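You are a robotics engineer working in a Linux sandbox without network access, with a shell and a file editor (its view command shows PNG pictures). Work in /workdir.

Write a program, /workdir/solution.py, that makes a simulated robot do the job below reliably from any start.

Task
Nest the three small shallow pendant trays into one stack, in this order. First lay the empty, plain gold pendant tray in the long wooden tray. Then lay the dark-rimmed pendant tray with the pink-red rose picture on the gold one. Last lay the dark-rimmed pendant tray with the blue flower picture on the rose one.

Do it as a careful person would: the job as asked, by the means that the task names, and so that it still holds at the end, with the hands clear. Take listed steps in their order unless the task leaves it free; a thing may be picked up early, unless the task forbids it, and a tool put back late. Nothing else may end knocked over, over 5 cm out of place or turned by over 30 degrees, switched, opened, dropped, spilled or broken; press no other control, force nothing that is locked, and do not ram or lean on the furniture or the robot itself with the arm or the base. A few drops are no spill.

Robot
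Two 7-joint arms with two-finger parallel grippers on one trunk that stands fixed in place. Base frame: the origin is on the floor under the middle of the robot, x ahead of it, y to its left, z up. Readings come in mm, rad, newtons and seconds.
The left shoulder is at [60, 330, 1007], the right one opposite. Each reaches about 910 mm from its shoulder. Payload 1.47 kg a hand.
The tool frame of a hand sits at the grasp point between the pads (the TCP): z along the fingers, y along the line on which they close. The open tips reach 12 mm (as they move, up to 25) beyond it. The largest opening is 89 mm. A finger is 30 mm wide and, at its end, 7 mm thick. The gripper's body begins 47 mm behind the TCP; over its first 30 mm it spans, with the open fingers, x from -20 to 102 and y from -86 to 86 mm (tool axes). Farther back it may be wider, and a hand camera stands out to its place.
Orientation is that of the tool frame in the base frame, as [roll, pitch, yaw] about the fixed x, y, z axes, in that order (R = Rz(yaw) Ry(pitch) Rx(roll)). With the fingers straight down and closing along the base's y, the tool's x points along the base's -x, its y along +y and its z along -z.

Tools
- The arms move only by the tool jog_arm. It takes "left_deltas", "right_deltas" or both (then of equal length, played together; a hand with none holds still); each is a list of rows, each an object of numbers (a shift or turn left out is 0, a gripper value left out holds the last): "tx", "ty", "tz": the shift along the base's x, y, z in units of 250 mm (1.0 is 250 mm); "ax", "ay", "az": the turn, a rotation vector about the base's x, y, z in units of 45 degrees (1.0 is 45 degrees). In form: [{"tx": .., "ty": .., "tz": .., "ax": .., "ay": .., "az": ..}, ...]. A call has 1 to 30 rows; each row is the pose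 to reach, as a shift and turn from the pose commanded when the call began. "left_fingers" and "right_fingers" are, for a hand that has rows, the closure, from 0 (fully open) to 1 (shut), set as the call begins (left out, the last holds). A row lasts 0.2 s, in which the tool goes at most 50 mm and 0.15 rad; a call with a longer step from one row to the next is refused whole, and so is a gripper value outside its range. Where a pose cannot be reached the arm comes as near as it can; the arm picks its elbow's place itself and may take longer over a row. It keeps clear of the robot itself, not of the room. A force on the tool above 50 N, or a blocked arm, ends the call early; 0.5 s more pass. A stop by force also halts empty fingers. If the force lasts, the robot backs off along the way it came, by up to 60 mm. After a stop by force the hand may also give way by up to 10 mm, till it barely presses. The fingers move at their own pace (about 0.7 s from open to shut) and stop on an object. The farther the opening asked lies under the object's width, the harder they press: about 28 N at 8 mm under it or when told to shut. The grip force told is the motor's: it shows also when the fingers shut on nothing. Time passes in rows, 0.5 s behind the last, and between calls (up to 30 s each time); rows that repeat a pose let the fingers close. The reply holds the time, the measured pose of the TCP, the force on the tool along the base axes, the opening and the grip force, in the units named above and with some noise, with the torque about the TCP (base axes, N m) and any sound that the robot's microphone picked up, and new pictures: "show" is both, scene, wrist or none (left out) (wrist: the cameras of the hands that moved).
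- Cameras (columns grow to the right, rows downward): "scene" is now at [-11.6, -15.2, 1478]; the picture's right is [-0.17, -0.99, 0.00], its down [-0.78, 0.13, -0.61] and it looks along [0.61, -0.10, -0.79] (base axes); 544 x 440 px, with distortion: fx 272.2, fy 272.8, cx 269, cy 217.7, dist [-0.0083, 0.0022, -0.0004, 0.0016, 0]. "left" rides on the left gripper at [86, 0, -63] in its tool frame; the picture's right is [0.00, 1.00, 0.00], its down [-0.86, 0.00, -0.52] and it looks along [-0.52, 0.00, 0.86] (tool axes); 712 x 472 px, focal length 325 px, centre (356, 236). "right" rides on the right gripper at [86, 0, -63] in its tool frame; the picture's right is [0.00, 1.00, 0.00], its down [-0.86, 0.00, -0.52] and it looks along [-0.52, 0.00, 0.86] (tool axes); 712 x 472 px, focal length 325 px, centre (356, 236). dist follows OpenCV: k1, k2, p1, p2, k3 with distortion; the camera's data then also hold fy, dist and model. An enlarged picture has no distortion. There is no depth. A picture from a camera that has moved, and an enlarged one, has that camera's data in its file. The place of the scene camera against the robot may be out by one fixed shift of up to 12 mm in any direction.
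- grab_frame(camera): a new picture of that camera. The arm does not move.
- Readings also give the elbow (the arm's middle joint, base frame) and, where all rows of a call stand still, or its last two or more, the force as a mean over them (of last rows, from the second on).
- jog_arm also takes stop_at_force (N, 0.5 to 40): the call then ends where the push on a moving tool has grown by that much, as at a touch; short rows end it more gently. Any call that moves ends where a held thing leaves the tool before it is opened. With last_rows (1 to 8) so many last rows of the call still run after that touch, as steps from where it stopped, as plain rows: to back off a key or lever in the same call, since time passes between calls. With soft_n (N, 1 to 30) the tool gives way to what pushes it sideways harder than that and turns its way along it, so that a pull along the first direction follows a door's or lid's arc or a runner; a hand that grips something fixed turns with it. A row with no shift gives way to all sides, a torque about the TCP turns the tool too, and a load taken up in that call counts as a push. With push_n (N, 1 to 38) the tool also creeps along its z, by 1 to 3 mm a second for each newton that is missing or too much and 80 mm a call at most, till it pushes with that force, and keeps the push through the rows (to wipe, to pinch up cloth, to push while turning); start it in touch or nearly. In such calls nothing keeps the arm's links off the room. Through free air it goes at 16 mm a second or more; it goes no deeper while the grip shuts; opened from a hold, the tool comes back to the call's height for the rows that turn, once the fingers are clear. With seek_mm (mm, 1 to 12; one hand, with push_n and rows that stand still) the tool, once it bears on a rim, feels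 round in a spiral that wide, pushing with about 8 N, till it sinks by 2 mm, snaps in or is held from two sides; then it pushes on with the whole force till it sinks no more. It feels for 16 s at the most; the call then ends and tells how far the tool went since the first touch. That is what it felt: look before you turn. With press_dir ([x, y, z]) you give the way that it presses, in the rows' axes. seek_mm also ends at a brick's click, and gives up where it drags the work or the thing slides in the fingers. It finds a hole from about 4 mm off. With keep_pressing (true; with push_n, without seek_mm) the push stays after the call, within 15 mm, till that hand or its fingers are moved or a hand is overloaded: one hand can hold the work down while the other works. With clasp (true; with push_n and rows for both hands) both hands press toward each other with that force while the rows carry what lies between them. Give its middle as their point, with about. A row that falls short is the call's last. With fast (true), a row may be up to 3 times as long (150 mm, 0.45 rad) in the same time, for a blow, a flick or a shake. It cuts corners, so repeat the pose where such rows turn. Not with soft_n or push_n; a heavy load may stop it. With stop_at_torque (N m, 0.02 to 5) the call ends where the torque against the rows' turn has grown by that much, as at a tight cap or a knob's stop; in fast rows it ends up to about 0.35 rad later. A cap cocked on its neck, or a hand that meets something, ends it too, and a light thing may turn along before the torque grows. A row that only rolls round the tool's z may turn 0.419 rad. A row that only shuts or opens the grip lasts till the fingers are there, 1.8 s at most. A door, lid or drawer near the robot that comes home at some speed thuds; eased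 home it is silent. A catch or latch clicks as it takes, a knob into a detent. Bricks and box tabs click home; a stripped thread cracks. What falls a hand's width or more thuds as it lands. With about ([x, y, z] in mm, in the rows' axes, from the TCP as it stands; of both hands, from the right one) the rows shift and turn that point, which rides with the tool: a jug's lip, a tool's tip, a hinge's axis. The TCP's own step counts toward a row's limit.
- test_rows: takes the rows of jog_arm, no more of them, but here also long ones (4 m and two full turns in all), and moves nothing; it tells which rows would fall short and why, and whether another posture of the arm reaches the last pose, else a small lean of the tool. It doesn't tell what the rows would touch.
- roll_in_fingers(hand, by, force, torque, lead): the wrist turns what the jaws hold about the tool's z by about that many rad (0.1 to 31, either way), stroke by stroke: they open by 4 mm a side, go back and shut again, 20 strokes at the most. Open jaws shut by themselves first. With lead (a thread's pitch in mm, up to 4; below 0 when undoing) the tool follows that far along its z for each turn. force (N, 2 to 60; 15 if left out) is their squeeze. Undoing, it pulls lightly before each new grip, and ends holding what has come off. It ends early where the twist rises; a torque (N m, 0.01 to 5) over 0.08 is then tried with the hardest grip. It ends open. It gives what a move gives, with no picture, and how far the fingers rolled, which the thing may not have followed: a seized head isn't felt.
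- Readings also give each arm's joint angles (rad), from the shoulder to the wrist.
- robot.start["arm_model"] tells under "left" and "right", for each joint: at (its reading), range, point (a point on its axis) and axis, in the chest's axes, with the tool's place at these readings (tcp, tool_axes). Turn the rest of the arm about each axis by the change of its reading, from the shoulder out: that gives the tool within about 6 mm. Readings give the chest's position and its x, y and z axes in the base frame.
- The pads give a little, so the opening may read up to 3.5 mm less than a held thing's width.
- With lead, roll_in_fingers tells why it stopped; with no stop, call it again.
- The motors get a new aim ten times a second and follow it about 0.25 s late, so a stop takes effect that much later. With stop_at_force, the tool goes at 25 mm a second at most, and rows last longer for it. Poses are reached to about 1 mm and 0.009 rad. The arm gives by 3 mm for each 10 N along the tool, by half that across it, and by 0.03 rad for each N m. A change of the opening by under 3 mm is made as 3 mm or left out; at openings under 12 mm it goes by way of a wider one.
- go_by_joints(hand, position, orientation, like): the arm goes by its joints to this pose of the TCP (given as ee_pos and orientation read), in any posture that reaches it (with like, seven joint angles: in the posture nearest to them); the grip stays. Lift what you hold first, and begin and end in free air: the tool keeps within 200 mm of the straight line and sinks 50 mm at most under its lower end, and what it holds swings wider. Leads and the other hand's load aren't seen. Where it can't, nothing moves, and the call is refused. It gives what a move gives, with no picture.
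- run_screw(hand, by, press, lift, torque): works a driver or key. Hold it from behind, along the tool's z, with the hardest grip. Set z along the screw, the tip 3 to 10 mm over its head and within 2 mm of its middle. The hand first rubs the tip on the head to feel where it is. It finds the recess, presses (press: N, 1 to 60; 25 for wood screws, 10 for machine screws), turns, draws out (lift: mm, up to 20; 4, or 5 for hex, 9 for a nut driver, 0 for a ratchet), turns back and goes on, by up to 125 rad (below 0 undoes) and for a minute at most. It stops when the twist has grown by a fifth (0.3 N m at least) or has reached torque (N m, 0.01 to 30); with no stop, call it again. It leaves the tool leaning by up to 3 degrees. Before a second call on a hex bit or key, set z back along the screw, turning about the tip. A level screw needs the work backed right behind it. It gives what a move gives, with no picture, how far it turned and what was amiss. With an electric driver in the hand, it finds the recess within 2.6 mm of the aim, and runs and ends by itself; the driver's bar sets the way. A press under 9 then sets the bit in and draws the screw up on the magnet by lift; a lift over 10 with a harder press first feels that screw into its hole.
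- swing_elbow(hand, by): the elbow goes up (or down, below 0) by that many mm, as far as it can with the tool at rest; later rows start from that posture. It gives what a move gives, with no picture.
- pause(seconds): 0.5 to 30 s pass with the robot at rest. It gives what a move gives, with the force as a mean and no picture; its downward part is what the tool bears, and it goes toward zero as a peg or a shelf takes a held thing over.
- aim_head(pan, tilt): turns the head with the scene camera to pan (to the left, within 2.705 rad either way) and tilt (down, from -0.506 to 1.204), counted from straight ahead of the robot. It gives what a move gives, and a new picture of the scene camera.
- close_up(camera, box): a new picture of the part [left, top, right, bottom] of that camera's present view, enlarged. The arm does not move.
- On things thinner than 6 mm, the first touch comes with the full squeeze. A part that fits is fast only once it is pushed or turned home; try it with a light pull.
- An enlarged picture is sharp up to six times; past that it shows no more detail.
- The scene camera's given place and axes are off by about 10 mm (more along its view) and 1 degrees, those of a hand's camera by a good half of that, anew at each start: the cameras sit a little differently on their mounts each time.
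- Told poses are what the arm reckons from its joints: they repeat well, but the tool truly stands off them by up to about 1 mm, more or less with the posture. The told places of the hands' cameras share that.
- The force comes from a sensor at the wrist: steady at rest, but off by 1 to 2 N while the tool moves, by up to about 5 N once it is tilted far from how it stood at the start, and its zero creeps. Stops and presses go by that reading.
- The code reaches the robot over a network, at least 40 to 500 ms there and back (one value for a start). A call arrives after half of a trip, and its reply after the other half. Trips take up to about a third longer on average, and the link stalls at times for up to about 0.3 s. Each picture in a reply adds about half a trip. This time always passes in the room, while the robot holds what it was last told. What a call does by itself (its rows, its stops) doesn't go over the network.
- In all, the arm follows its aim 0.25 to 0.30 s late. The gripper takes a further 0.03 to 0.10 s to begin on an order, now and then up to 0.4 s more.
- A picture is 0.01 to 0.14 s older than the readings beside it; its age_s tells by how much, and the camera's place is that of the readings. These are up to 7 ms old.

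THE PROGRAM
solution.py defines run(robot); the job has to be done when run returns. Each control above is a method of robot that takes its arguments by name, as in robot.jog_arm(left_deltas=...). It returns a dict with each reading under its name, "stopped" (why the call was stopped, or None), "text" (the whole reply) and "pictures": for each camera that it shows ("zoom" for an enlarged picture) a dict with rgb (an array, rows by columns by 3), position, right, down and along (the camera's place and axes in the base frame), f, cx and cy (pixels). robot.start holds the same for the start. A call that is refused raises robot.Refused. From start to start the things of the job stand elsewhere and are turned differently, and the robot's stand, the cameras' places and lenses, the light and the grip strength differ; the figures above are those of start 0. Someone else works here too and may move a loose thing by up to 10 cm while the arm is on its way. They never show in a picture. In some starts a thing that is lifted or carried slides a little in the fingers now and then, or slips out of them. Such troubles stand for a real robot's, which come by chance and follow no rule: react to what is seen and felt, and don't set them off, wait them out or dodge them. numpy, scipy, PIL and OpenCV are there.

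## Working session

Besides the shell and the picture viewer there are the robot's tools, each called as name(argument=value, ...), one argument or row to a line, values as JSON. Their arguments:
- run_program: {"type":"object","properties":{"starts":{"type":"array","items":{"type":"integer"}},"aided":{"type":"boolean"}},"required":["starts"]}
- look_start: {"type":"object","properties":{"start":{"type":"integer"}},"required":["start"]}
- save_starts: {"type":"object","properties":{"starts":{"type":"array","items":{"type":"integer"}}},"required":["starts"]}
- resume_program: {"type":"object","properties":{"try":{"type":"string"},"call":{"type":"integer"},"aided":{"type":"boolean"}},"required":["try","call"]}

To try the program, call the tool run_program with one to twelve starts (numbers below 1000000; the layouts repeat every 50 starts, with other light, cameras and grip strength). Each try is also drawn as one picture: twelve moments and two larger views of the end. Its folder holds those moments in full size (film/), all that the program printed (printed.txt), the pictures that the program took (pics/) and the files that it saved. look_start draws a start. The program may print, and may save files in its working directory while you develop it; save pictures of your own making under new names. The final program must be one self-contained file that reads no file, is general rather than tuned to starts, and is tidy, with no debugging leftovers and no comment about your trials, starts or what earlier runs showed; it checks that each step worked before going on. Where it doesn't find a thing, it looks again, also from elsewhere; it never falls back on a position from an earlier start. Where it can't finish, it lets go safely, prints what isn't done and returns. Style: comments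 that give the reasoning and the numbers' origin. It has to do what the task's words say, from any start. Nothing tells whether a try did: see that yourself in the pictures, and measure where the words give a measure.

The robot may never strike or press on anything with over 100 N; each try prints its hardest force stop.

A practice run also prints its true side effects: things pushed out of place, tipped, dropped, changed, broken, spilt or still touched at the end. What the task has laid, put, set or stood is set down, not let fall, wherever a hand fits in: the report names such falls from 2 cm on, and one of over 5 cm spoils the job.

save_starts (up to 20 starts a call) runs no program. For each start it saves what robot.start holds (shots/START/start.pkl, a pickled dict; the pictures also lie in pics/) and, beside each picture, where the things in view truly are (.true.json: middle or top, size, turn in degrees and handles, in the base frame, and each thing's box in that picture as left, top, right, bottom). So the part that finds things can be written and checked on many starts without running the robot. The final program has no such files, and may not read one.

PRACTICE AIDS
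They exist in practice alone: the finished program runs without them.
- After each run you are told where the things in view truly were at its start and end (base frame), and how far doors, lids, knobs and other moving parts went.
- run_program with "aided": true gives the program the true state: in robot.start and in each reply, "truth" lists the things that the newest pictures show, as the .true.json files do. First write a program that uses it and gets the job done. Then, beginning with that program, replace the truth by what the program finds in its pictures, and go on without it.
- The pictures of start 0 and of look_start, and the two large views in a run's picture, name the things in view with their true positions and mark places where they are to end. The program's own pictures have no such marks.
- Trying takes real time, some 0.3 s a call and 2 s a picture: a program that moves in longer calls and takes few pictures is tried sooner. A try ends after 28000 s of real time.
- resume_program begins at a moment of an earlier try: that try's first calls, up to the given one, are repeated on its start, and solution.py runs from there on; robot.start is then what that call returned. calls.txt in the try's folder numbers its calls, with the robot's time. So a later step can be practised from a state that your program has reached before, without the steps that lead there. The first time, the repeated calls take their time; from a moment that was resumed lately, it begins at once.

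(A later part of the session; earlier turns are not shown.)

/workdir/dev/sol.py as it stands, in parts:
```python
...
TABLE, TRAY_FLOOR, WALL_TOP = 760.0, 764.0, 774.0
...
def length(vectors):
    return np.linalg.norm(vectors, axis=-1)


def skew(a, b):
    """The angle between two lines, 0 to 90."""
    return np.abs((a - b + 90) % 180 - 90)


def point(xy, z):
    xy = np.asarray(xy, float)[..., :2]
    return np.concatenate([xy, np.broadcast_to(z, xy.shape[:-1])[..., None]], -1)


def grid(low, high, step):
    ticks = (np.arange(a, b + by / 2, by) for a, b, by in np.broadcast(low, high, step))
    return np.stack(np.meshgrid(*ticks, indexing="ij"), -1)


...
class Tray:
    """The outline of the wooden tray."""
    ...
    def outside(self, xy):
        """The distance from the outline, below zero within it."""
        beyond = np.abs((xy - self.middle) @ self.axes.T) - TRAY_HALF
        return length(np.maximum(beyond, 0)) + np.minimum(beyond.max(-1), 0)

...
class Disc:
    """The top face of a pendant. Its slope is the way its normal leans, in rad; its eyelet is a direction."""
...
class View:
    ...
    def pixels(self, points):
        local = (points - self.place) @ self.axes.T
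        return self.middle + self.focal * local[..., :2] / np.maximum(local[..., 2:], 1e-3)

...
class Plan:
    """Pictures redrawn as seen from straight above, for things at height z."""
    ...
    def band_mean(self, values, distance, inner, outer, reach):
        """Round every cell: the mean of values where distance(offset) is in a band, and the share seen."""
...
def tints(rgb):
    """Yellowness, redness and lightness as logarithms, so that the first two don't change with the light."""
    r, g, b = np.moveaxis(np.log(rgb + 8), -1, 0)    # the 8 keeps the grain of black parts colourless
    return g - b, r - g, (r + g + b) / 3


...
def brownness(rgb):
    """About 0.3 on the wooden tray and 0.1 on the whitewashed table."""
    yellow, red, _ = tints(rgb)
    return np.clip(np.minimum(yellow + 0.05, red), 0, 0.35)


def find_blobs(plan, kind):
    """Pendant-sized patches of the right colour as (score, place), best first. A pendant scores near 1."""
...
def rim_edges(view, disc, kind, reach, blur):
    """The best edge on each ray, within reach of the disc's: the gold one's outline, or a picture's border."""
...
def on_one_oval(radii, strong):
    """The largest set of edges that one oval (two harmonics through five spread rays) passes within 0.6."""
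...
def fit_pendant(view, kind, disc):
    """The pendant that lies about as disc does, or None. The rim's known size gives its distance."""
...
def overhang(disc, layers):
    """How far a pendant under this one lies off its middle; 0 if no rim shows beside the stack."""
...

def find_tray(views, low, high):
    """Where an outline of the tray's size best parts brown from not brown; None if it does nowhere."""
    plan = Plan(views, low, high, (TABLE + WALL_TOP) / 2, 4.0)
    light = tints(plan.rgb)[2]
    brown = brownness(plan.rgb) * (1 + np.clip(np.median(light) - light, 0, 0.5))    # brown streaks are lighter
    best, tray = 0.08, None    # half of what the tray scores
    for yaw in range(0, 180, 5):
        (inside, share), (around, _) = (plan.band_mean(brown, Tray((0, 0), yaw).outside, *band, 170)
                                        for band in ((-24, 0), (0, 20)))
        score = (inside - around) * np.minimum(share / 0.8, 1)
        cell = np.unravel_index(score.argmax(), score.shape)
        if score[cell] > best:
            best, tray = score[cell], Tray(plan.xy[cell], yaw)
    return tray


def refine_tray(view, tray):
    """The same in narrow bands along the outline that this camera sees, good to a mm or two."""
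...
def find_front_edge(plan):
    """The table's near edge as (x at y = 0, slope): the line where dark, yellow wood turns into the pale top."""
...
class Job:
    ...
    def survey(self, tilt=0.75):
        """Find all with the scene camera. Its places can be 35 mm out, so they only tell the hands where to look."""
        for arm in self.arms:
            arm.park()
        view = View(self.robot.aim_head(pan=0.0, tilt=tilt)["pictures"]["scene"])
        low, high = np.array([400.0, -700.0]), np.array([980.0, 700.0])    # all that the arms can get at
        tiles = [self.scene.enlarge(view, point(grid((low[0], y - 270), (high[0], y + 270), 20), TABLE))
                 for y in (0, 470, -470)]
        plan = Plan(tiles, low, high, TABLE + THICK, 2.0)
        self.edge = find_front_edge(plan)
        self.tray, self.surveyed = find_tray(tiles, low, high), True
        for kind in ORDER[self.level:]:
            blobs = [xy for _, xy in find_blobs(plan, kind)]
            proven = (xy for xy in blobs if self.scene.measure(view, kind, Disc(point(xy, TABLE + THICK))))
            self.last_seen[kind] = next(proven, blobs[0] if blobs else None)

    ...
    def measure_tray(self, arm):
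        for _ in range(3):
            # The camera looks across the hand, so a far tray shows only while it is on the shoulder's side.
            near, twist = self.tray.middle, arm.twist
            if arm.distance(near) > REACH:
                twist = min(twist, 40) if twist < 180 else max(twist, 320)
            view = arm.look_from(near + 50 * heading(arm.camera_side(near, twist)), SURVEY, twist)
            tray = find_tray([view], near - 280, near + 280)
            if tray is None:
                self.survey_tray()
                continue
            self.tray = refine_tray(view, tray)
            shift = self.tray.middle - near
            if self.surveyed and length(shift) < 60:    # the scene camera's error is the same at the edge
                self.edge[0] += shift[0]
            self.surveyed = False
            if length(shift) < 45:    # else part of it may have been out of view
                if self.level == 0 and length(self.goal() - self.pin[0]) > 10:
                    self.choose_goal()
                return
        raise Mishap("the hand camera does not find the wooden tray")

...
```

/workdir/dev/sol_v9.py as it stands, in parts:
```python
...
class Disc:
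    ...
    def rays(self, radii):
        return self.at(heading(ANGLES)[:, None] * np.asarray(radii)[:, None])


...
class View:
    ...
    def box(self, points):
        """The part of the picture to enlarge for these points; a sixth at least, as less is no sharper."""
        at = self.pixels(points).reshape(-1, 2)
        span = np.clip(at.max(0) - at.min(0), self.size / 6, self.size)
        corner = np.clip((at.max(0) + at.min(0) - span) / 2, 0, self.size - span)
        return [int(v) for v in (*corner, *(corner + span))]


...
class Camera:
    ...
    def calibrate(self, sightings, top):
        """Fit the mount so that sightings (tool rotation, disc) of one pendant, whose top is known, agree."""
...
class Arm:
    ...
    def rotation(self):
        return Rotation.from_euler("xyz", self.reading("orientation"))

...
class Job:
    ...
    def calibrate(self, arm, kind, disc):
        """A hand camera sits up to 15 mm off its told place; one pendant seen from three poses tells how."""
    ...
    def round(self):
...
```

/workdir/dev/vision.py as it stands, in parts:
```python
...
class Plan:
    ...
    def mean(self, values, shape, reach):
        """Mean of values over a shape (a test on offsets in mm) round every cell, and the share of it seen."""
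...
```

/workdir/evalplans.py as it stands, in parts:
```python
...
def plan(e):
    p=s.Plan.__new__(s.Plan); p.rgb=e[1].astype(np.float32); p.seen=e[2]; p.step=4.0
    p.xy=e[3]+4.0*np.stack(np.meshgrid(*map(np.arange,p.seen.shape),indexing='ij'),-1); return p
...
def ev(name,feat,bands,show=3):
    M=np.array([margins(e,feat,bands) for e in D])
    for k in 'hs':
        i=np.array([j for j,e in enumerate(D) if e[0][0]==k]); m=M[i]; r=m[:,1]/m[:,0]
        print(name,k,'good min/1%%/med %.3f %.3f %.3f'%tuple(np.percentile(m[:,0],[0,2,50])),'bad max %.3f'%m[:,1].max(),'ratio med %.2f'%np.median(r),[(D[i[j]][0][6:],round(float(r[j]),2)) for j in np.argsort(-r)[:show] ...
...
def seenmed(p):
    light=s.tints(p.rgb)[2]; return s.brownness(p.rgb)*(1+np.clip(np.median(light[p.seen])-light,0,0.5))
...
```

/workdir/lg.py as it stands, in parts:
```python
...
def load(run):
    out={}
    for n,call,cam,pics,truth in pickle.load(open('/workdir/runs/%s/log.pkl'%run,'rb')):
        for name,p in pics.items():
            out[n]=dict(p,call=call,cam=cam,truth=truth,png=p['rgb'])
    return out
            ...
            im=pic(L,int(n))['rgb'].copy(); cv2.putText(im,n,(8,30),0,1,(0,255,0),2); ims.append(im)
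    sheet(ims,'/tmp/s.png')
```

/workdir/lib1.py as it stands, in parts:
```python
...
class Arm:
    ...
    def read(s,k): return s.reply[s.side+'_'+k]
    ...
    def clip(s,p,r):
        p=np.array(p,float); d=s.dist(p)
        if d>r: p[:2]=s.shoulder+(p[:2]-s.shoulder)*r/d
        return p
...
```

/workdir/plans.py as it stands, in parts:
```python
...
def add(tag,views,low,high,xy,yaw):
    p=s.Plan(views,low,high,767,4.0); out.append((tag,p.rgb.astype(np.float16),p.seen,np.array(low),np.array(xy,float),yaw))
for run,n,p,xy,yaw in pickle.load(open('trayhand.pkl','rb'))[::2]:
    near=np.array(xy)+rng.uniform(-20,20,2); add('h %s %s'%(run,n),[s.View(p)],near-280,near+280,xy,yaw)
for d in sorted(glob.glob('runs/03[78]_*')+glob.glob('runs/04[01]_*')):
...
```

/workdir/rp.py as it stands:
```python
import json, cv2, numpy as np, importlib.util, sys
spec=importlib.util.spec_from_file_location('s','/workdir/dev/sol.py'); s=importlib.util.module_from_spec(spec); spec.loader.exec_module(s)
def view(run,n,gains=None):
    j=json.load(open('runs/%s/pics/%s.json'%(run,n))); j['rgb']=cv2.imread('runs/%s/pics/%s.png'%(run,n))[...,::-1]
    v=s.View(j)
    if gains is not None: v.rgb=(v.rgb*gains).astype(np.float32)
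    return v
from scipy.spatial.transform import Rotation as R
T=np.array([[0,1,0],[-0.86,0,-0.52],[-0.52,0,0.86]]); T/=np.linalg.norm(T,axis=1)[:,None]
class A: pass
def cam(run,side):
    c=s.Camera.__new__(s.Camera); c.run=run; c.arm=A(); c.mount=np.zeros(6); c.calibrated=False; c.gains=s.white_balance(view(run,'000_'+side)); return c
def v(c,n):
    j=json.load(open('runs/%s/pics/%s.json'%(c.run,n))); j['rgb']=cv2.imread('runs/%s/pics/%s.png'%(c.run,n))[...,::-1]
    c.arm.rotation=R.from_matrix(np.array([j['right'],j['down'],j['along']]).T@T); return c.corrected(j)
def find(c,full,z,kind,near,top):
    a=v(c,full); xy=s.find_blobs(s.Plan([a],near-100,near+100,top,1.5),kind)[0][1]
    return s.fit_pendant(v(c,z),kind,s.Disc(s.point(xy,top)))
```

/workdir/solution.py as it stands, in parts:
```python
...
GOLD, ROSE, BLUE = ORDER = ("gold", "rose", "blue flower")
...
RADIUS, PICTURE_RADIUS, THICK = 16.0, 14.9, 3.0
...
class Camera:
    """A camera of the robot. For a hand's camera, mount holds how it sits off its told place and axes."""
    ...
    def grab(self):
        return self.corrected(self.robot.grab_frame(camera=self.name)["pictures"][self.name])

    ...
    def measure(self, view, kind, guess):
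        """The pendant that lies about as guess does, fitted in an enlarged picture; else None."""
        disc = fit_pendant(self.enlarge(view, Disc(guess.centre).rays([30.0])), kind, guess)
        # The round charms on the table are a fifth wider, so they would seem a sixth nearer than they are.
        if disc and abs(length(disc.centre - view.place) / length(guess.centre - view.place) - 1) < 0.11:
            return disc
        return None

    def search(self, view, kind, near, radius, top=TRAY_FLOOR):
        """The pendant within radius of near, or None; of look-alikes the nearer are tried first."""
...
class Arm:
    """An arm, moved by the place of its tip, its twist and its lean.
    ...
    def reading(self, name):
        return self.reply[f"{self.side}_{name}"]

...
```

```bash
cd /workdir && python - <<'EOF'
import pickle
print(pickle.load(open('trayhand.pkl','rb'))[0][2].keys())
EOF
sed -i 's/\[s.View(p)\]/[s.View(dict(p,rgb=cv2.imdecode(p["png"],1)))]/' plans.py && python plans.py && { (time python - <<'EOF'
from evalplans import *
B=((-24,0),(0,20))
ev('old',old,B); ev('seenmed',seenmed,B)
EOF
) > /tmp/a.txt 2>&1 &
python - <<'EOF'
from evalplans import *
B=((-24,0),(0,20))
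ev('add.4',add(0.4),B); ev('add.4 narrow',add(0.4),((-12,0),(0,16)))
EOF
wait; cat /tmp/a.txt; }
```

```text
dict_keys(['position', 'right', 'down', 'along', 'f', 'cx', 'cy', 'age_s', 'call', 'cam', 'png'])
499
add.4 h good min/1%/med 0.125 0.141 0.231 bad max 0.204 ratio med 0.62 [('start36 031_right', 0.93), ('start53 66', 0.88), ('start5509 161_right', 0.87)]
add.4 s good min/1%/med 0.143 0.148 0.228 bad max 0.213 ratio med 0.64 [('start7523', 1.07), ('start7318', 0.96), ('start45', 0.9)]
add.4 narrow h good min/1%/med 0.132 0.161 0.236 bad max 0.193 ratio med 0.60 [('start36 031_right', 0.97), ('start36 197_left', 0.91), ('start36 075_left', 0.9)]
add.4 narrow s good min/1%/med 0.161 0.165 0.226 bad max 0.214 ratio med 0.66 [('start7523', 1.18), ('start45', 0.91), ('start5356', 0.89)]
old h good min/1%/med 0.084 0.100 0.184 bad max 0.176 ratio med 0.61 [('start32 086_left', 0.92), ('start36 112_left', 0.91), ('start7114 151_left', 0.9)]
old s good min/1%/med 0.119 0.121 0.205 bad max 0.155 ratio med 0.59 [('start7318', 0.9), ('start7523', 0.88), ('start5203', 0.75)]
seenmed h good min/1%/med 0.090 0.102 0.194 bad max 0.178 ratio med 0.61 [('start36 112_left', 0.9), ('start7114 151_left', 0.89), ('start7114 130_left', 0.88)]
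seenmed s good min/1%/med 0.119 0.121 0.205 bad max 0.155 ratio med 0.59 [('start7318', 0.9), ('start7523', 0.88), ('start5203', 0.75)]

real	5m53.985s
user	5m44.662s
sys	0m4.632s
```

```bash
cd /workdir && cat >> evalplans.py <<'EOF'
cv2.setNumThreads(1)
from functools import lru_cache
G=s.grid((-172,-172),(172,172),4.0)
@lru_cache(None)
def kern(yaw,band,side):
    t=s.Tray((0,0),yaw); d=t.outside(G); k=(d>=band[0])&(d<=band[1])
    if side: k&=side*(G@t.axes[1])>=0
    return (k/k.sum()).astype(np.float32)
def bm(p,f,k):
    tot,sh=(cv2.filter2D((l*p.seen).astype(np.float32),-1,k,borderType=cv2.BORDER_CONSTANT) for l in (f,1)); return tot/np.maximum(sh,0.05),sh
def margins(e,feat,opt):
    bands,sides=opt; p=plan(e); f=feat(p); good=bad=-1; T=s.Tray(e[4],e[5]); d=s.length(p.xy-e[4]); off=np.abs((p.xy-e[4])@T.axes[1])
    for yaw in range(0,180,5):
        scs=[]
        for side in sides:
            (a,share),(b,_)=(bm(p,f,kern(yaw,band,side)) for band in bands); scs.append((a-b)*np.minimum(share/0.8,1))
        sc=np.min(scs,0); k=s.skew(yaw,e[5])
        if k<9: good=max(good,sc[d<45].max())
        bad=max(bad,sc.max() if k>20 else sc[(off>60)|(d>250)].max())
    return good,bad
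EOF
(python - <<'EOF'
from evalplans import *
B=((-24,0),(0,20))
ev('seenmed whole',seenmed,(B,(0,))); ev('seenmed halves',seenmed,(B,(1,-1)))
EOF
) > /tmp/a.txt 2>&1 &
python - <<'EOF'
from evalplans import *
B=((-24,0),(0,20))
ev('add.2 halves narrow',add(0.2),(((-14,0),(0,16)),(1,-1)))
EOF
wait; cat /tmp/a.txt
```

```text
add.2 halves narrow h good min/1%/med 0.081 0.093 0.162 bad max 0.096 ratio med 0.40 [('start108 135', 0.88), ('start39 086_left', 0.79), ('start39 093_left', 0.78)]
add.2 halves narrow s good min/1%/med 0.079 0.096 0.160 bad max 0.090 ratio med 0.41 [('start5203', 0.83), ('start7523', 0.76), ('start45', 0.74)]
seenmed whole h good min/1%/med 0.090 0.102 0.194 bad max 0.127 ratio med 0.48 [('start7114 151_left', 0.89), ('start7114 130_left', 0.88), ('start7114 171_left', 0.88)]
seenmed whole s good min/1%/med 0.119 0.121 0.205 bad max 0.155 ratio med 0.53 [('start7318', 0.9), ('start7523', 0.88), ('start5203', 0.75)]
seenmed halves h good min/1%/med 0.081 0.091 0.181 bad max 0.113 ratio med 0.46 [('start7114 123_left', 0.86), ('start7114 118_left', 0.85), ('start32 086_left', 0.85)]
seenmed halves s good min/1%/med 0.101 0.103 0.186 bad max 0.113 ratio med 0.48 [('start7318', 0.81), ('start5203', 0.77), ('start7523', 0.7)]
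```

```bash
cd /workdir && python - <<'EOF'
from evalplans import *
ims=[]
for tag in ('start32 086_left','start39 086_left','start108 135','start7114 123_left','start7318','start5203','start7523'):
    e=[e for e in D if e[0].endswith(tag)][0]; p=plan(e); f=seenmed(p); T=s.Tray(e[4],e[5]); d=s.length(p.xy-e[4]); off=np.abs((p.xy-e[4])@T.axes[1]); best=(-1,)
    for yaw in range(0,180,5):
        (a,share),(b,_)=(bm(p,f,kern(yaw,band,0)) for band in ((-24,0),(0,20))); sc=(a-b)*np.minimum(share/0.8,1)
        if s.skew(yaw,e[5])<=20: sc[~((off>60)|(d>250))]=0
        c=np.unravel_index(sc.argmax(),sc.shape)
        if sc[c]>best[0]: best=(sc[c],p.xy[c],yaw)
    im=np.clip(p.rgb,0,255).astype(np.uint8); im[np.abs(s.Tray(*best[1:]).outside(p.xy))<2]=(0,255,0)
    im=np.vstack([im[:141],np.repeat(np.clip(f*500,0,255).astype(np.uint8)[:141,:,None],3,2)]); ims.append(im)
a=np.hstack(ims[:4]); a=cv2.resize(a,None,fx=1.87,fy=1.87); b=np.hstack(ims[4:]); w=min(a.shape[1],b.shape[1])
cv2.imwrite('/tmp/s.png',np.vstack([a[:,:w],b[:,:w]])[...,::-1])
EOF
```

```text
(no output)
```

View /tmp/s.png

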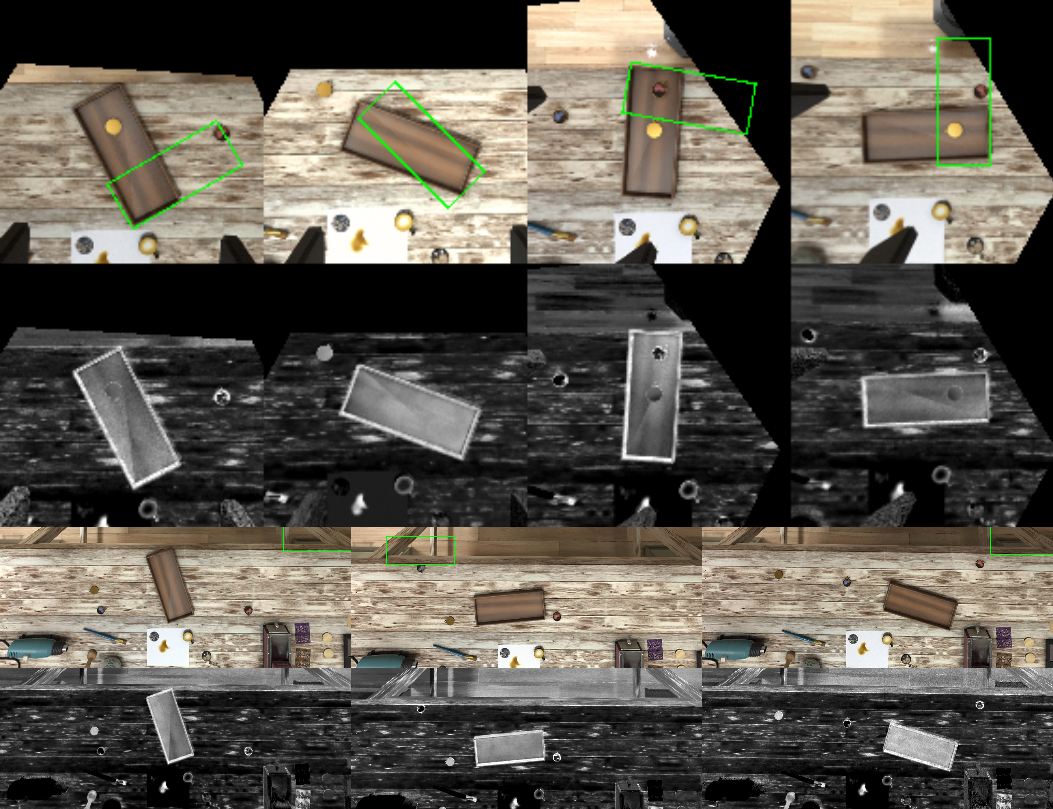

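```bash
cd /workdir && cat >> evalplans.py <<'EOF'
D=[e for i,e in enumerate(D) if e[0][0]=='s' or i%2==0 or any(k in e[0] for k in ('7114','start32 ','start39 ','start108 ','start36 '))]
def margins(e,feat,opt):
    bands,step=opt; p=plan(e); f=feat(p); good=bad=-1; T=s.Tray(e[4],e[5]); d=s.length(p.xy-e[4]); off=np.abs((p.xy-e[4])@T.axes[1])
    ok=1
    if e[0][0]=='s': ed=s.find_front_edge(p); ok=p.xy[...,0]>ed[0]+ed[1]*p.xy[...,1]+20
    for yaw in range(0,180,step):
        (a,share),(b,_)=(bm(p,f,kern(yaw,band,0)) for band in bands); sc=(a-b)*np.minimum(share/0.8,1)*ok
        k=s.skew(yaw,e[5])
        if k<9: good=max(good,sc[d<45].max())
        bad=max(bad,sc.max() if k>20 else sc[(off>60)|(d>250)].max())
    return good,bad
EOF
(python - <<'EOF'
from evalplans import *
ev('seenmed 8/16/3',seenmed,(((-8,0),(0,16)),3)); ev('seenmed 12/16/3',seenmed,(((-12,0),(0,16)),3)); ev('seenmed 24/20/5',seenmed,(((-24,0),(0,20)),5))
EOF
) > /tmp/a.txt 2>&1 &
python - <<'EOF'
from evalplans import *
ev('add.2 8/16/3',add(0.2),(((-8,0),(0,16)),3)); ev('add.2 24/20/3',add(0.2),(((-24,0),(0,20)),3)); ev('seenmed 8/8/3',seenmed,(((-8,0),(0,8)),3))
EOF
wait; cat /tmp/a.txt
```

```text
add.2 8/16/3 h good min/1%/med 0.122 0.133 0.189 bad max 0.111 ratio med 0.45 [('start32 086_left', 0.71), ('start110 42', 0.67), ('start39 093_left', 0.67)]
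add.2 8/16/3 s good min/1%/med 0.132 0.135 0.186 bad max 0.105 ratio med 0.43 [('start45', 0.6), ('start5203', 0.58), ('start47', 0.57)]
add.2 24/20/3 h good min/1%/med 0.090 0.111 0.175 bad max 0.118 ratio med 0.51 [('start5509 161_right', 0.79), ('start32 086_left', 0.78), ('start15 83', 0.77)]
add.2 24/20/3 s good min/1%/med 0.111 0.116 0.178 bad max 0.114 ratio med 0.50 [('start5203', 0.72), ('start7267', 0.67), ('start7523', 0.67)]
seenmed 8/8/3 h good min/1%/med 0.083 0.111 0.184 bad max 0.115 ratio med 0.48 [('start32 086_left', 1.15), ('start32 111_left', 0.98), ('start106 124', 0.91)]
seenmed 8/8/3 s good min/1%/med 0.112 0.120 0.177 bad max 0.112 ratio med 0.50 [('start45', 0.73), ('start5152', 0.71), ('start5203', 0.71)]
seenmed 8/16/3 h good min/1%/med 0.141 0.150 0.220 bad max 0.124 ratio med 0.44 [('start32 086_left', 0.69), ('start39 093_left', 0.68), ('start110 42', 0.68)]
seenmed 8/16/3 s good min/1%/med 0.151 0.159 0.221 bad max 0.122 ratio med 0.42 [('start5203', 0.58), ('start45', 0.57), ('start47', 0.57)]
seenmed 12/16/3 h good min/1%/med 0.116 0.133 0.202 bad max 0.119 ratio med 0.45 [('start32 086_left', 0.86), ('start32 111_left', 0.71), ('start14 368', 0.7)]
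seenmed 12/16/3 s good min/1%/med 0.142 0.146 0.207 bad max 0.119 ratio med 0.43 [('start5203', 0.61), ('start45', 0.59), ('start7267', 0.57)]
seenmed 24/20/5 h good min/1%/med 0.096 0.101 0.188 bad max 0.127 ratio med 0.49 [('start7114 151_left', 0.89), ('start7114 130_left', 0.88), ('start7114 171_left', 0.88)]
seenmed 24/20/5 s good min/1%/med 0.119 0.121 0.205 bad max 0.117 ratio med 0.47 [('start5203', 0.67), ('start7267', 0.6), ('start43', 0.57)]
```

```bash
cd /workdir && python - <<'EOF'
import cv2, numpy as np, glob, os, json
fs=sorted(f for f in glob.glob('runs/041_start7114/pics/*.png') if 'scene' not in f)
low=[f for f in fs if 'zoom' not in f and json.load(open(f[:-3]+'json'))['position'][2]<930]
print([os.path.basename(f)[:3] for f in low])
sel=[f for f in low if int(os.path.basename(f)[:3])>100]
fs2=sorted(f for f in glob.glob('runs/041_start7216/pics/*.png') if 'scene' not in f and 'zoom' not in f and json.load(open(f[:-3]+'json'))['position'][2]<930)
ims=[]
for f in sel+fs2:
    im=cv2.resize(cv2.imread(f),(300,199)); cv2.putText(im,f.split('/')[1][-4:]+' '+os.path.basename(f)[:5],(5,18),0,0.6,(0,255,0),2); ims.append(im)
while len(ims)%5: ims.append(ims[0]*0)
cv2.imwrite('/tmp/s.png',np.vstack([np.hstack(ims[i:i+5]) for i in range(0,len(ims),5)]))
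EOF
sed -n '86,100p' runs/041_start7114/calls.txt | tr '\n' ';'
```

```text
['020', '036', '056', '073', '095', '108', '194', '364', '435', '443', '455', '481', '489', '503', '517', '531', '555', '562', '577', '592', '599', '613', '622', '630', '644']
86 127.0 s jog_arm;87 132.4 s jog_arm;88 133.9 s jog_arm;89 134.2 s grab_frame;90 134.6 s close_up;91 137.1 s jog_arm;92 138.4 s jog_arm;93 139.7 s jog_arm;94 141.1 s jog_arm;95 141.4 s grab_frame;96 141.8 s close_up;97 144.2 s jog_arm;98 144.4 s grab_frame;99 146.7 s jog_arm;100 146.9 s grab_frame;
```

View /tmp/s.png

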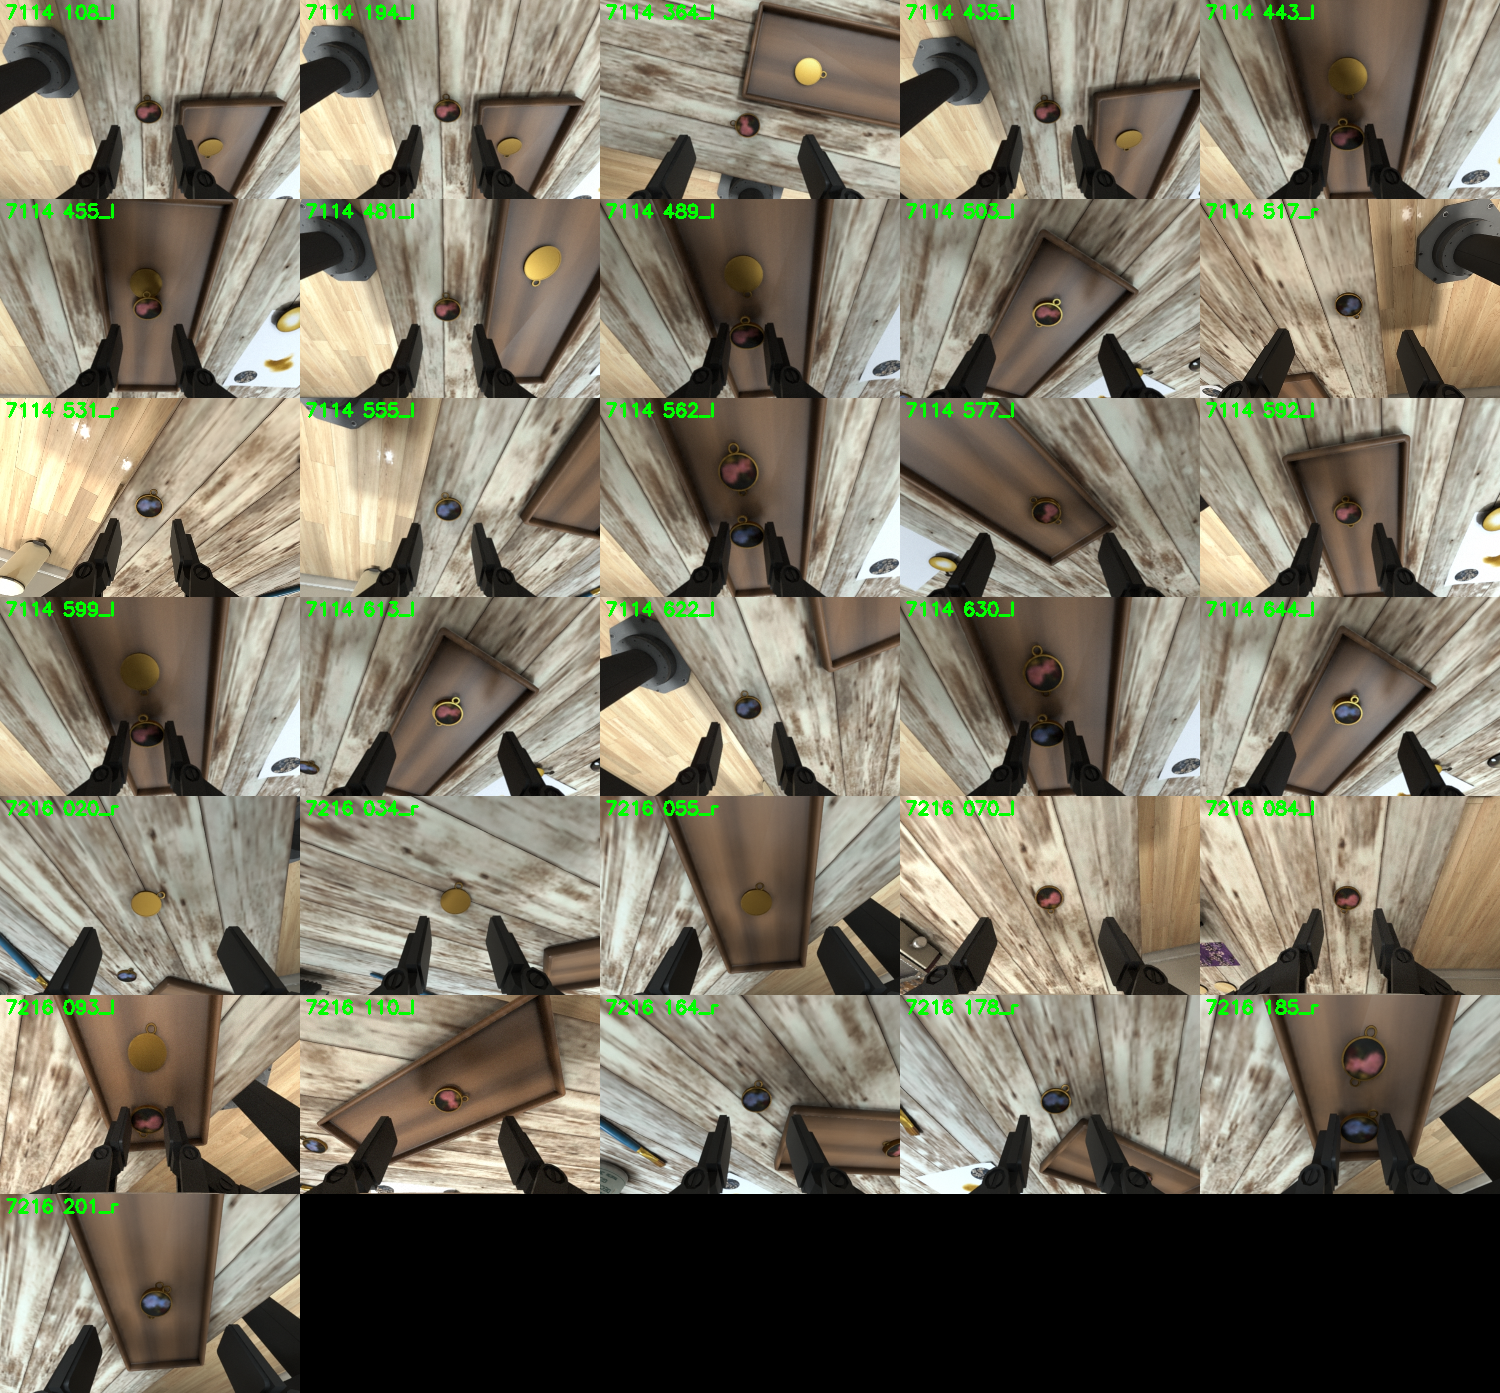

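```bash
cd /workdir && ls runs/041_start7114/pics | grep -E '^5[5-7].*png' | tr '\n' ' '; python - <<'EOF'
from rp import *
run='041_start7114'; c=cam(run,'left'); c.mount=np.array([8.069,1.984,-4.041,-0.006,0,-0.002])
a=v(c,'562_left'); near=np.array([728.,121]); bl=s.find_blobs(s.Plan([a],near-140,near+140,770,1.5),s.ROSE); print(bl)
z=v(c,'563_zoom'); d=s.fit_pendant(z,s.ROSE,s.Disc(s.point(bl[0][1],770)))
print(d and (d.centre,d.tilt,s.overhang(d,1)))
disc=s.Disc(s.point(bl[0][1],770)); kind=s.ROSE
pixel=s.length(disc.centre-z.place)/z.focal[0]; blur=np.clip(0.6*pixel,.15,.45); print(pixel,blur)
im=np.clip(z.rgb*2,0,255).astype(np.uint8).copy()
for reach,col in ((8,(0,255,0)),):
    e,r,use=s.rim_edges(z,disc,kind,reach,blur); u2=s.on_one_oval(r,use); print(use.mean(),u2.mean())
    for p,u,w in zip(z.pixels(e),use,u2): cv2.circle(im,(int(p[0]),int(p[1])),2,(0,255,0) if w else (255,255,0) if u else (255,0,0),-1)
cv2.imwrite('/tmp/s.png',np.hstack([np.clip(z.rgb,0,255).astype(np.uint8),im])[...,::-1])
EOF
```

```text
551_left.png 555_left.png 556_zoom.png 562_left.png 563_zoom.png 571_left.png 572_zoom.png 574_left.png 575_zoom.png 577_left.png 578_zoom.png [(np.float32(0.8597587), array([727.5, 125. ]))]
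(array([728.48594857, 124.16921645, 770.50644203]), np.float64(0.7249542867214687), 0.0)
0.1240656320128242 0.15
1.0 0.9777777777777777
```

View /tmp/s.png

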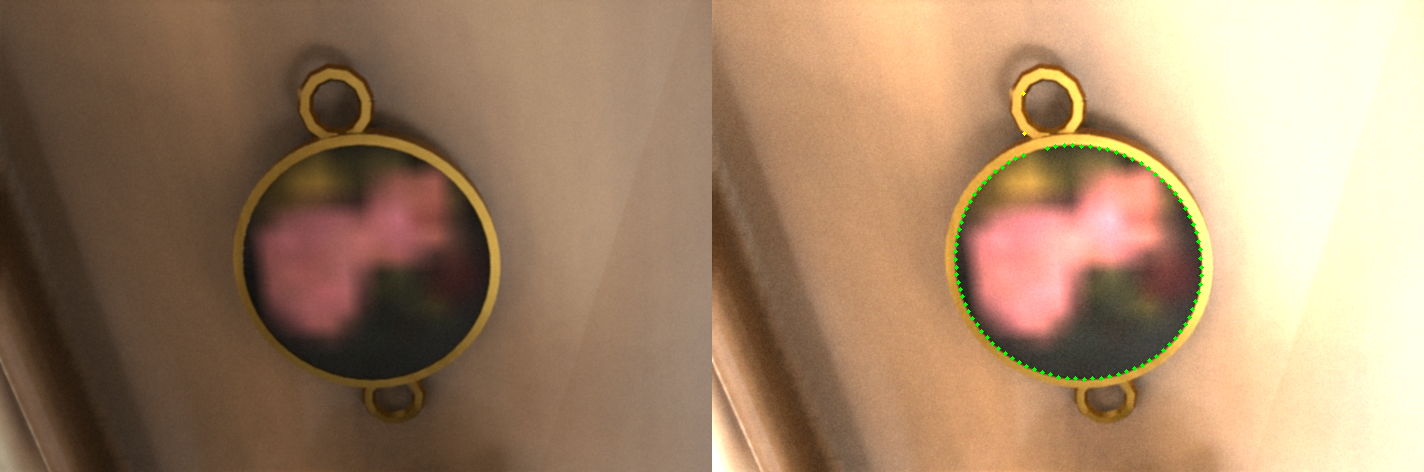

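```bash
cd /workdir && python - <<'EOF'
p='dev/sol.py'; t=open(p).read()
def rep(a,b):
    global t
    assert t.count(a)==1,a
    t=t.replace(a,b)
rep('''def find_tray(views, low, high):
    """Where an outline of the tray's size best parts brown from not brown; None if it does nowhere."""
    plan = Plan(views, low, high, (TABLE + WALL_TOP) / 2, 4.0)
    light = tints(plan.rgb)[2]
    brown = brownness(plan.rgb) * (1 + np.clip(np.median(light) - light, 0, 0.5))    # brown streaks are lighter
    best, tray = 0.08, None    # half of what the tray scores
    for yaw in range(0, 180, 5):
        (inside, share), (around, _) = (plan.band_mean(brown, Tray((0, 0), yaw).outside, *band, 170)
                                        for band in ((-24, 0), (0, 20)))
        score = (inside - around) * np.minimum(share / 0.8, 1)
''','''def find_tray(views, low, high, front):
    """Where an outline of the tray's size best parts brown from not brown; None if it does nowhere."""
    plan = Plan(views, low, high, (TABLE + WALL_TOP) / 2, 4.0)
    light = tints(plan.rgb)[2]
    dark = np.clip(np.median(light[plan.seen]) - light, 0, 0.5)
    brown = brownness(plan.rgb) * (1 + dark)    # the table's brown streaks are lighter
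    on_table = plan.xy[..., 0] > front          # the room's floor is brown too
    best, tray = 0.1, None                      # half of what the tray scores
    for yaw in range(0, 180, 3):
        # Only the walls count as inside: against the light, the tray's own floor glares grey.
        (inside, share), (around, _) = (plan.band_mean(brown, Tray((0, 0), yaw).outside, *band, 170)
                                        for band in ((-8, 0), (0, 16)))
        score = (inside - around) * np.minimum(share / 0.8, 1) * on_table
''')
rep('find_tray(tiles, low, high), True','find_tray(tiles, low, high, self.edge[0]), True')
rep('''        for _ in range(3):
            # The camera looks across the hand, so a far tray shows only while it is on the shoulder's side.
            near, twist = self.tray.middle, arm.twist
            if''','''        for twist in (arm.twist, 30, 330):    # each further look from another side
            # The camera looks across the hand, so a far tray shows only while it is on the shoulder's side.
            near = self.tray.middle
            if''')
rep('find_tray([view], near - 280, near + 280)','find_tray([view], near - 280, near + 280, self.edge[0])')
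open(p,'w').write(t)
EOF
python - <<'EOF'
from rp import *
import glob,os,time
sp=importlib.util.spec_from_file_location('o','/workdir/dev/sol_v9.py'); o=importlib.util.module_from_spec(sp); sp.loader.exec_module(o)
run='041_start7114'; c=cam(run,'left'); c.mount=np.array([8.069,1.984,-4.041,-0.006,0,-0.002])
ns=[os.path.basename(f)[:-5] for f in sorted(glob.glob('runs/%s/pics/*left.json'%run)) if json.load(open(f))['position'][2]>1030][1:]
near=np.array([739.,61]); E=[]; bad=[]
for n in ns:
    a=v(c,n); t0=time.process_time(); t=s.find_tray([a],near-280,near+280,570); dt=time.process_time()-t0
    r=s.refine_tray(a,t); E.append([*(r.middle-near),r.yaw-93])
    if int(n[:3])>480:
        t=o.find_tray([a],near-280,near+280); q=t and o.refine_tray(a,t); print(n,'old',q and (q.middle,q.yaw),'new',r.middle,r.yaw)
E=np.array(E); print(len(E),np.abs(E).max(0),dt)
EOF
```

```text
501_left old (array([737.,  62.]), np.float64(92.5)) new [737.  62.] 92.5
551_left old (array([740.,  60.]), np.float64(92.5)) new [740.  60.] 92.5
583_left old (array([740.,  61.]), np.float64(92.5)) new [740.  61.] 92.5
588_left old (array([740.,  61.]), np.float64(92.5)) new [740.  61.] 92.5
611_left old (array([737.,  62.]), np.float64(92.5)) new [737.  62.] 92.5
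619_left old (array([737.,  62.]), np.float64(92.5)) new [737.  62.] 92.5
642_left old (array([737.,  62.]), np.float64(92.75)) new [737.  62.] 92.75
99 [2.   1.   0.75] 0.529275161000001
```

```bash
cd /workdir && python - <<'EOF'
from rp import *
import glob,os
sp=importlib.util.spec_from_file_location('o','/workdir/dev/sol_v9.py'); o=importlib.util.module_from_spec(sp); sp.loader.exec_module(o)
run='041_start7114'; c=cam(run,'left'); c.mount=np.array([8.069,1.984,-4.041,-0.006,0,-0.002])
for f in sorted(glob.glob('runs/%s/pics/*t.json'%run)):
    j=json.load(open(f)); n=os.path.basename(f)[:-5]
    if j['position'][2]>1030 and 425<int(n[:3])<625: print(n,j['position'],np.round(j['right'],2))
a=v(c,'562_left'); z=v(c,'563_zoom'); rng=np.random.default_rng(0); k=0
for i in range(60):
    d=s.fit_pendant(z,s.ROSE,s.Disc(s.point(np.array([727.5,125])+rng.uniform(-2,2,2),770+rng.uniform(-4,4)))); k+=d is None
print('fit failures',k)
EOF
```

```text
427_left [575.2, 254.0, 1048.9] [0.81 0.58 0.  ]
432_left [651.0, 185.5, 1048.1] [ 0.85  0.52 -0.  ]
452_left [651.7, 186.1, 1048.3] [0.86 0.52 0.  ]
478_left [651.6, 186.2, 1047.7] [ 0.86  0.51 -0.  ]
501_left [651.2, 186.3, 1048.6] [ 0.86  0.51 -0.  ]
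526_right [598.1, -79.4, 1049.7] [-0.8  0.6 -0. ]
551_left [588.5, 29.9, 1048.4] [-0.27  0.96 -0.01]
583_left [589.5, 60.6, 1046.7] [-0.03  1.    0.  ]
588_left [590.4, 62.0, 1047.8] [-0.03  1.   -0.  ]
611_left [651.2, 185.8, 1047.6] [0.86 0.51 0.  ]
619_left [650.5, 185.1, 1049.2] [0.86 0.52 0.  ]
fit failures 0
```

```bash
cd /workdir && python - <<'EOF'
import glob,os
calls=[l.split() for l in open('runs/041_start7114/calls.txt') if l[0].isdigit()]
pics=sorted(os.path.basename(f)[:-4] for f in glob.glob('runs/041_start7114/pics/*.png'))[3:]
k=0; out=[]
for c in calls:
    tag=c[-1][:4]
    if c[-1] in ('grab_frame','close_up','aim_head'): tag=pics[k]; k+=1
    out.append((c[0],c[1],tag))
print(k,len(pics))
i=[j for j,o in enumerate(out) if o[2]=='555_left'][0]
print(' | '.join(' '.join(o) for o in out[i:i+26]))
i=[j for j,o in enumerate(out) if o[2]=='364_left'][0]
print(' | '.join(o[2] for o in out[i-22:i+30] if o[2]!='jog_'))
EOF
```

```text
280 280
507 700.7 555_left | 508 701.0 556_zoom | 509 703.6 jog_ | 510 705.5 jog_ | 511 706.6 jog_ | 512 708.0 jog_ | 513 711.0 jog_ | 514 711.2 562_left | 515 711.7 563_zoom | 516 714.4 jog_ | 517 716.0 jog_ | 518 718.1 jog_ | 519 719.3 jog_ | 520 720.7 jog_ | 521 722.8 jog_ | 522 723.0 571_left | 523 723.5 572_zoom | 524 729.6 jog_ | 525 729.9 574_left | 526 730.2 575_zoom | 527 732.5 jog_ | 528 732.8 577_left | 529 733.1 578_zoom | 530 735.3 jog_ | 531 735.5 580_left | 532 735.9 581_zoom
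341_left | 343_left | 345_left | 346_zoom | 348_left | go_b | 354_scene | 355_zoom | 356_zoom | 357_zoom | 358_zoom | 359_zoom | 361_left | 364_left | 365_zoom | 373_left | 374_zoom | 376_left | 378_left | 380_left | 382_left | 383_zoom | 385_left | 387_left | 389_left | 392_left | 393_zoom | 395_left
```

```bash
cd /workdir && python - <<'EOF'
from rp import *
import glob,os
run='041_start7114'; c=cam(run,'left'); S=[]
names=sorted(os.path.basename(f)[:-4] for f in glob.glob('runs/%s/pics/*.png'%run))
for f in ('013_left','016_left','020_left','023_left'):
    d=find(c,f,names[names.index(f)+1],s.GOLD,np.array([604.,-27]),764); S.append((c.arm.rotation,d))
c.calibrate(S,763)
for f in ('489_left','562_left','630_left'):
    a=v(c,f); tip=a.place-c.arm.rotation.apply(c.mount[:3])-c.arm.rotation.apply([86,0,-88]); side=c.arm.rotation.apply([1,0,0])
    goal=(tip+52*side)[:2]; kind=s.GOLD if f[0]=='4' else s.ROSE
    z=v(c,names[names.index(f)+1]); print(f,'goal',goal.round(1),'zoom',z.focal,z.middle,z.size,z.place-a.place)
    for sc,xy in s.find_blobs(s.Plan([a],goal-140,goal+140,770,1.5),kind):
        d=s.fit_pendant(z,kind,s.Disc(s.point(xy,770))); print('  blob',round(float(sc),2),xy,a.box(s.Disc(s.point(xy,770)).rays([30.])),d and (d.centre.round(1),round(d.tilt,1)))
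for n in ('501_left','551_left'):
    a=v(c,n); out=set()
    sp=importlib.util.spec_from_file_location('o','/workdir/dev/sol_v9.py'); o=importlib.util.module_from_spec(sp); sp.loader.exec_module(o)
    for dx in range(4):
        for dy in range(0,4):
            near=np.array([738.+dx,60+dy]); t=o.find_tray([a],near-280,near+280); q=o.refine_tray(a,t); out.add((*q.middle.tolist(),float(q.yaw)))
    print(n,out)
EOF
```

```text
489_left goal [730.4 123.4] zoom [942.2 942.2] [395.1 425.7] [712 472] [-6.65889229e-06  2.72660898e-04 -1.00517037e-01]
  blob 0.99 [728.38141776 122.94949297] [254, 89, 429, 255] (array([727.8, 123.2, 768.3]), np.float64(0.2))
  blob 0.28 [723.88141776  68.94949297] [277, 243, 417, 349] None
562_left goal [735.  121.9] zoom [908.7 908.7] [442.6 430.1] [712 472] [-0.19855028 -0.00114329 -0.09879856]
  blob 0.86 [727.01452835 124.41709078] [233, 80, 412, 251] (array([728.5, 124.2, 770.5]), np.float64(0.8))
630_left goal [731.6 124. ] zoom [914.1 914.1] [409.4 421.4] [712 472] [ 1.02837756e-01  2.18898888e-05 -2.01825280e-03]
  blob 0.85 [728.09181731 123.49136101] [249, 90, 425, 256] (array([729.2, 123.7, 770.3]), np.float64(0.8))
501_left {(737.0, 62.0, 92.75)}
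551_left {(740.0, 60.0, 92.5)}
```

```bash
cd /workdir && diff runs/041_start7114/solution.py dev/sol_v9.py | head -5; python - <<'EOF'
from rp import *
run='041_start7114'; c=cam(run,'left'); m0=np.array([8.069,1.984,-4.041,-0.006,0,-0.002]); g0=c.gains.copy()
c.enlarge=lambda view,pts: v(c,'563_zoom')
rng=np.random.default_rng(1); fails=0; Z=[]
for i in range(300):
    c.mount=m0+rng.normal(0,1,6)*[.5,.5,.5,.002,.002,.002]; c.gains=g0*np.exp(rng.normal(0,.01,3))
    d=c.search(v(c,'562_left'),s.ROSE,np.array([732.,122])+rng.uniform(-2,2,2),110,770.)
    if d is None: fails+=1; print('fail',i)
    else: Z.append([*d.centre,d.tilt])
print(fails,np.min(Z,0).round(1),np.max(Z,0).round(1))
EOF
sed -n '/def sight/,/return None$/p' runs/041_start7114/solution.py | head -30; cat runs/041_start7114/printed.txt | tail -4
```

```text
0 [7.267e+02 1.226e+02 7.694e+02 5.000e-01] [730.2 125.5 772.    1.1]
    def sight(self, arm, kind, goal, twist):
        """Where the tip has to go to nest the held pendant, or None if the one below is not fit for that.

        Seen in one picture, the two pendants share all of the camera's errors.
        """
        below = ORDER[self.level - 1]
        for _ in range(3):
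            stand = goal - SIGHT_OFFSET * heading(arm.camera_side(goal, twist))
            self.carry(arm, kind, stand, twist)
            view = arm.camera.grab()
            target = arm.camera.search(view, below, goal, 110, TRAY_FLOOR + self.level * THICK)
            if target is None and length(self.holding[1] - goal) < RADIUS:
                raise Mishap(f"the {below} pendant may have come along from the stack")
            if target is None:
                return None
Looking again: the hand camera does not find the wooden tray
Looking again: the rose pendant is not in the fingers
Looking again: the rose pendant does not lie as it was laid
The three pendant trays are nested in the wooden tray.
```

```bash
cd /workdir && cp dev/sol_v9.py solution.py && cat >> solution.py <<'EOF'

def run(robot):
    arm = Arm.__new__(Arm); arm.robot, arm.side, arm.reply = robot, "left", robot.start
    c = Camera.__new__(Camera); c.robot, c.name, c.arm = robot, "left", arm
    c.mount = np.array([8.069, 1.984, -4.041, -0.006, 0, -0.002]); c.gains = np.array([1.04, 1, 0.971])
    print(arm.tip, arm.reading("finger_gap"), arm.lean)
    for i in range(6):
        view = c.grab(); d = c.search(view, ROSE, np.array([732., 122]), 110, 770.)
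        print(d and (d.centre.round(1), round(d.tilt, 1), overhang(d, 1)), view.box(Disc(arm.tip + [0, 0, THICK]).rays([30.0])))
        h = c.measure(view, BLUE, Disc(arm.tip + [0, 0, THICK])); print('  held', h and h.centre.round(1))
EOF
```

```text
(no output)
```

resume_program(
  try="041_start7114",
  call=513,
)

```text
start 7114: the program ran to its end; ended at 719 s after 18 calls; force stops 0; side effects: pendant b is still touched; picture: runs/042_start7114/film.png
truly, at the start (base frame, mm): empty pendant tray middle [606.0, -24.0, 761.0], turned 140.0 degrees; work tray top [739.0, 61.0, 764.0], turned -87.0 degrees; rose pendant middle [644.0, 180.0, 761.0], turned 5.0 degrees; bluebell pendant middle [603.0, -195.0, 761.0], turned 19.0 degrees; wooden work tray middle [739.0, 61.0, 767.0], turned -87.0 degrees; punch drawer middle [932.0, 435.0, 770.0], slid to 0.0 (shut 0.0, open 135.0)
truly, at the end (base frame, mm): empty pendant tray middle [728.0, 117.0, 765.0], turned -176.0 degrees; work tray top [739.0, 60.0, 764.0], turned -87.0 degrees; rose pendant middle [728.0, 127.0, 768.0], turned 3.0 degrees; bluebell pendant middle [729.0, 72.0, 785.0], turned 6.0 degrees; wooden work tray middle [739.0, 60.0, 767.0], turned -87.0 degrees; navy backing disc middle [912.0, -41.0, 761.0], turned -90.0 degrees; ink-stained scrap paper middle [953.0, 15.0, 760.0], its own corners [[880.0, 98.0, 760.0], [879.0, -68.0, 763.0], [1025.0, -69.0, 760.0], [1026.0, 97.0, 763.0]], 100% lying open; finished flower charm middle [993.0, 171.0, 764.0], turned -62.0 degrees; flat glue brush middle [908.0, -235.0, 764.0], turned 73.0 degrees; decoupage glue jar middle [1025.0, -205.0, 796.0], turned -90.0 degrees; lid middle [1025.0, -205.0, 830.0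], turned -90.0 degrees; felt-faced presser middle [980.0, -285.0, 792.0], turned -90.0 degrees; punch lever middle [973.0, 435.0, 870.0], turned to -18.0 degrees (shut -18.0, open 8.0); cork ring middle [1110.0, -155.0, 766.0], turned -90.0 degrees; punch ram middle [980.0, 435.0, 834.0], slid to -17.6 (shut -18.0, open 8.0)
truly, parts that move: punch drawer slides from 0 (shut) to 135 (open) mm: 0 at the start, 0 to 0 on the way, 0 at the end; punch lever turns from -18 (shut) to 8 (open) degrees: -18 at the start, -18 to -18 on the way, -18 at the end; punch ram slides from -18 (shut) to 8 (open) mm: -17.6 at the start, -17.6 to -17.6 on the way, -17.6 at the end
[729.3852665   69.10156459 782.70000439] 31.2 [ 0.03376669 -0.00358578]
(array([728.4, 124.1, 770.6]), np.float64(0.8), 0.0) [270, 263, 426, 375]
  held [729.2  69.2 787.1]
(array([728.4, 124.1, 770.6]), np.float64(0.8), 0.0) [271, 263, 427, 375]
  held [729.2  69.1 787. ]
(array([728.4, 124. , 770.6]), np.float64(0.7), 0.0) [271, 263, 427, 375]
  held [729.2  69.1 787. ]
(array([728.4, 124.1, 770.6]), np.float64(0.8), 0.0) [271, 263, 427, 375]
  held [729.2  69.1 787. ]
(array([728.4, 124. , 770.6]), np.float64(0.7), 0.0) [271, 263, 427, 375]
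  held [729.2  69.1 787. ]
(array([728.4, 124.1, 770.6]), np.float64(0.8), 0.0) [271, 263, 427, 375]
  held [729.2  69.1 787. ]
```

```bash
cd /workdir && cp dev/sol.py solution.py
```

```text
(no output)
```

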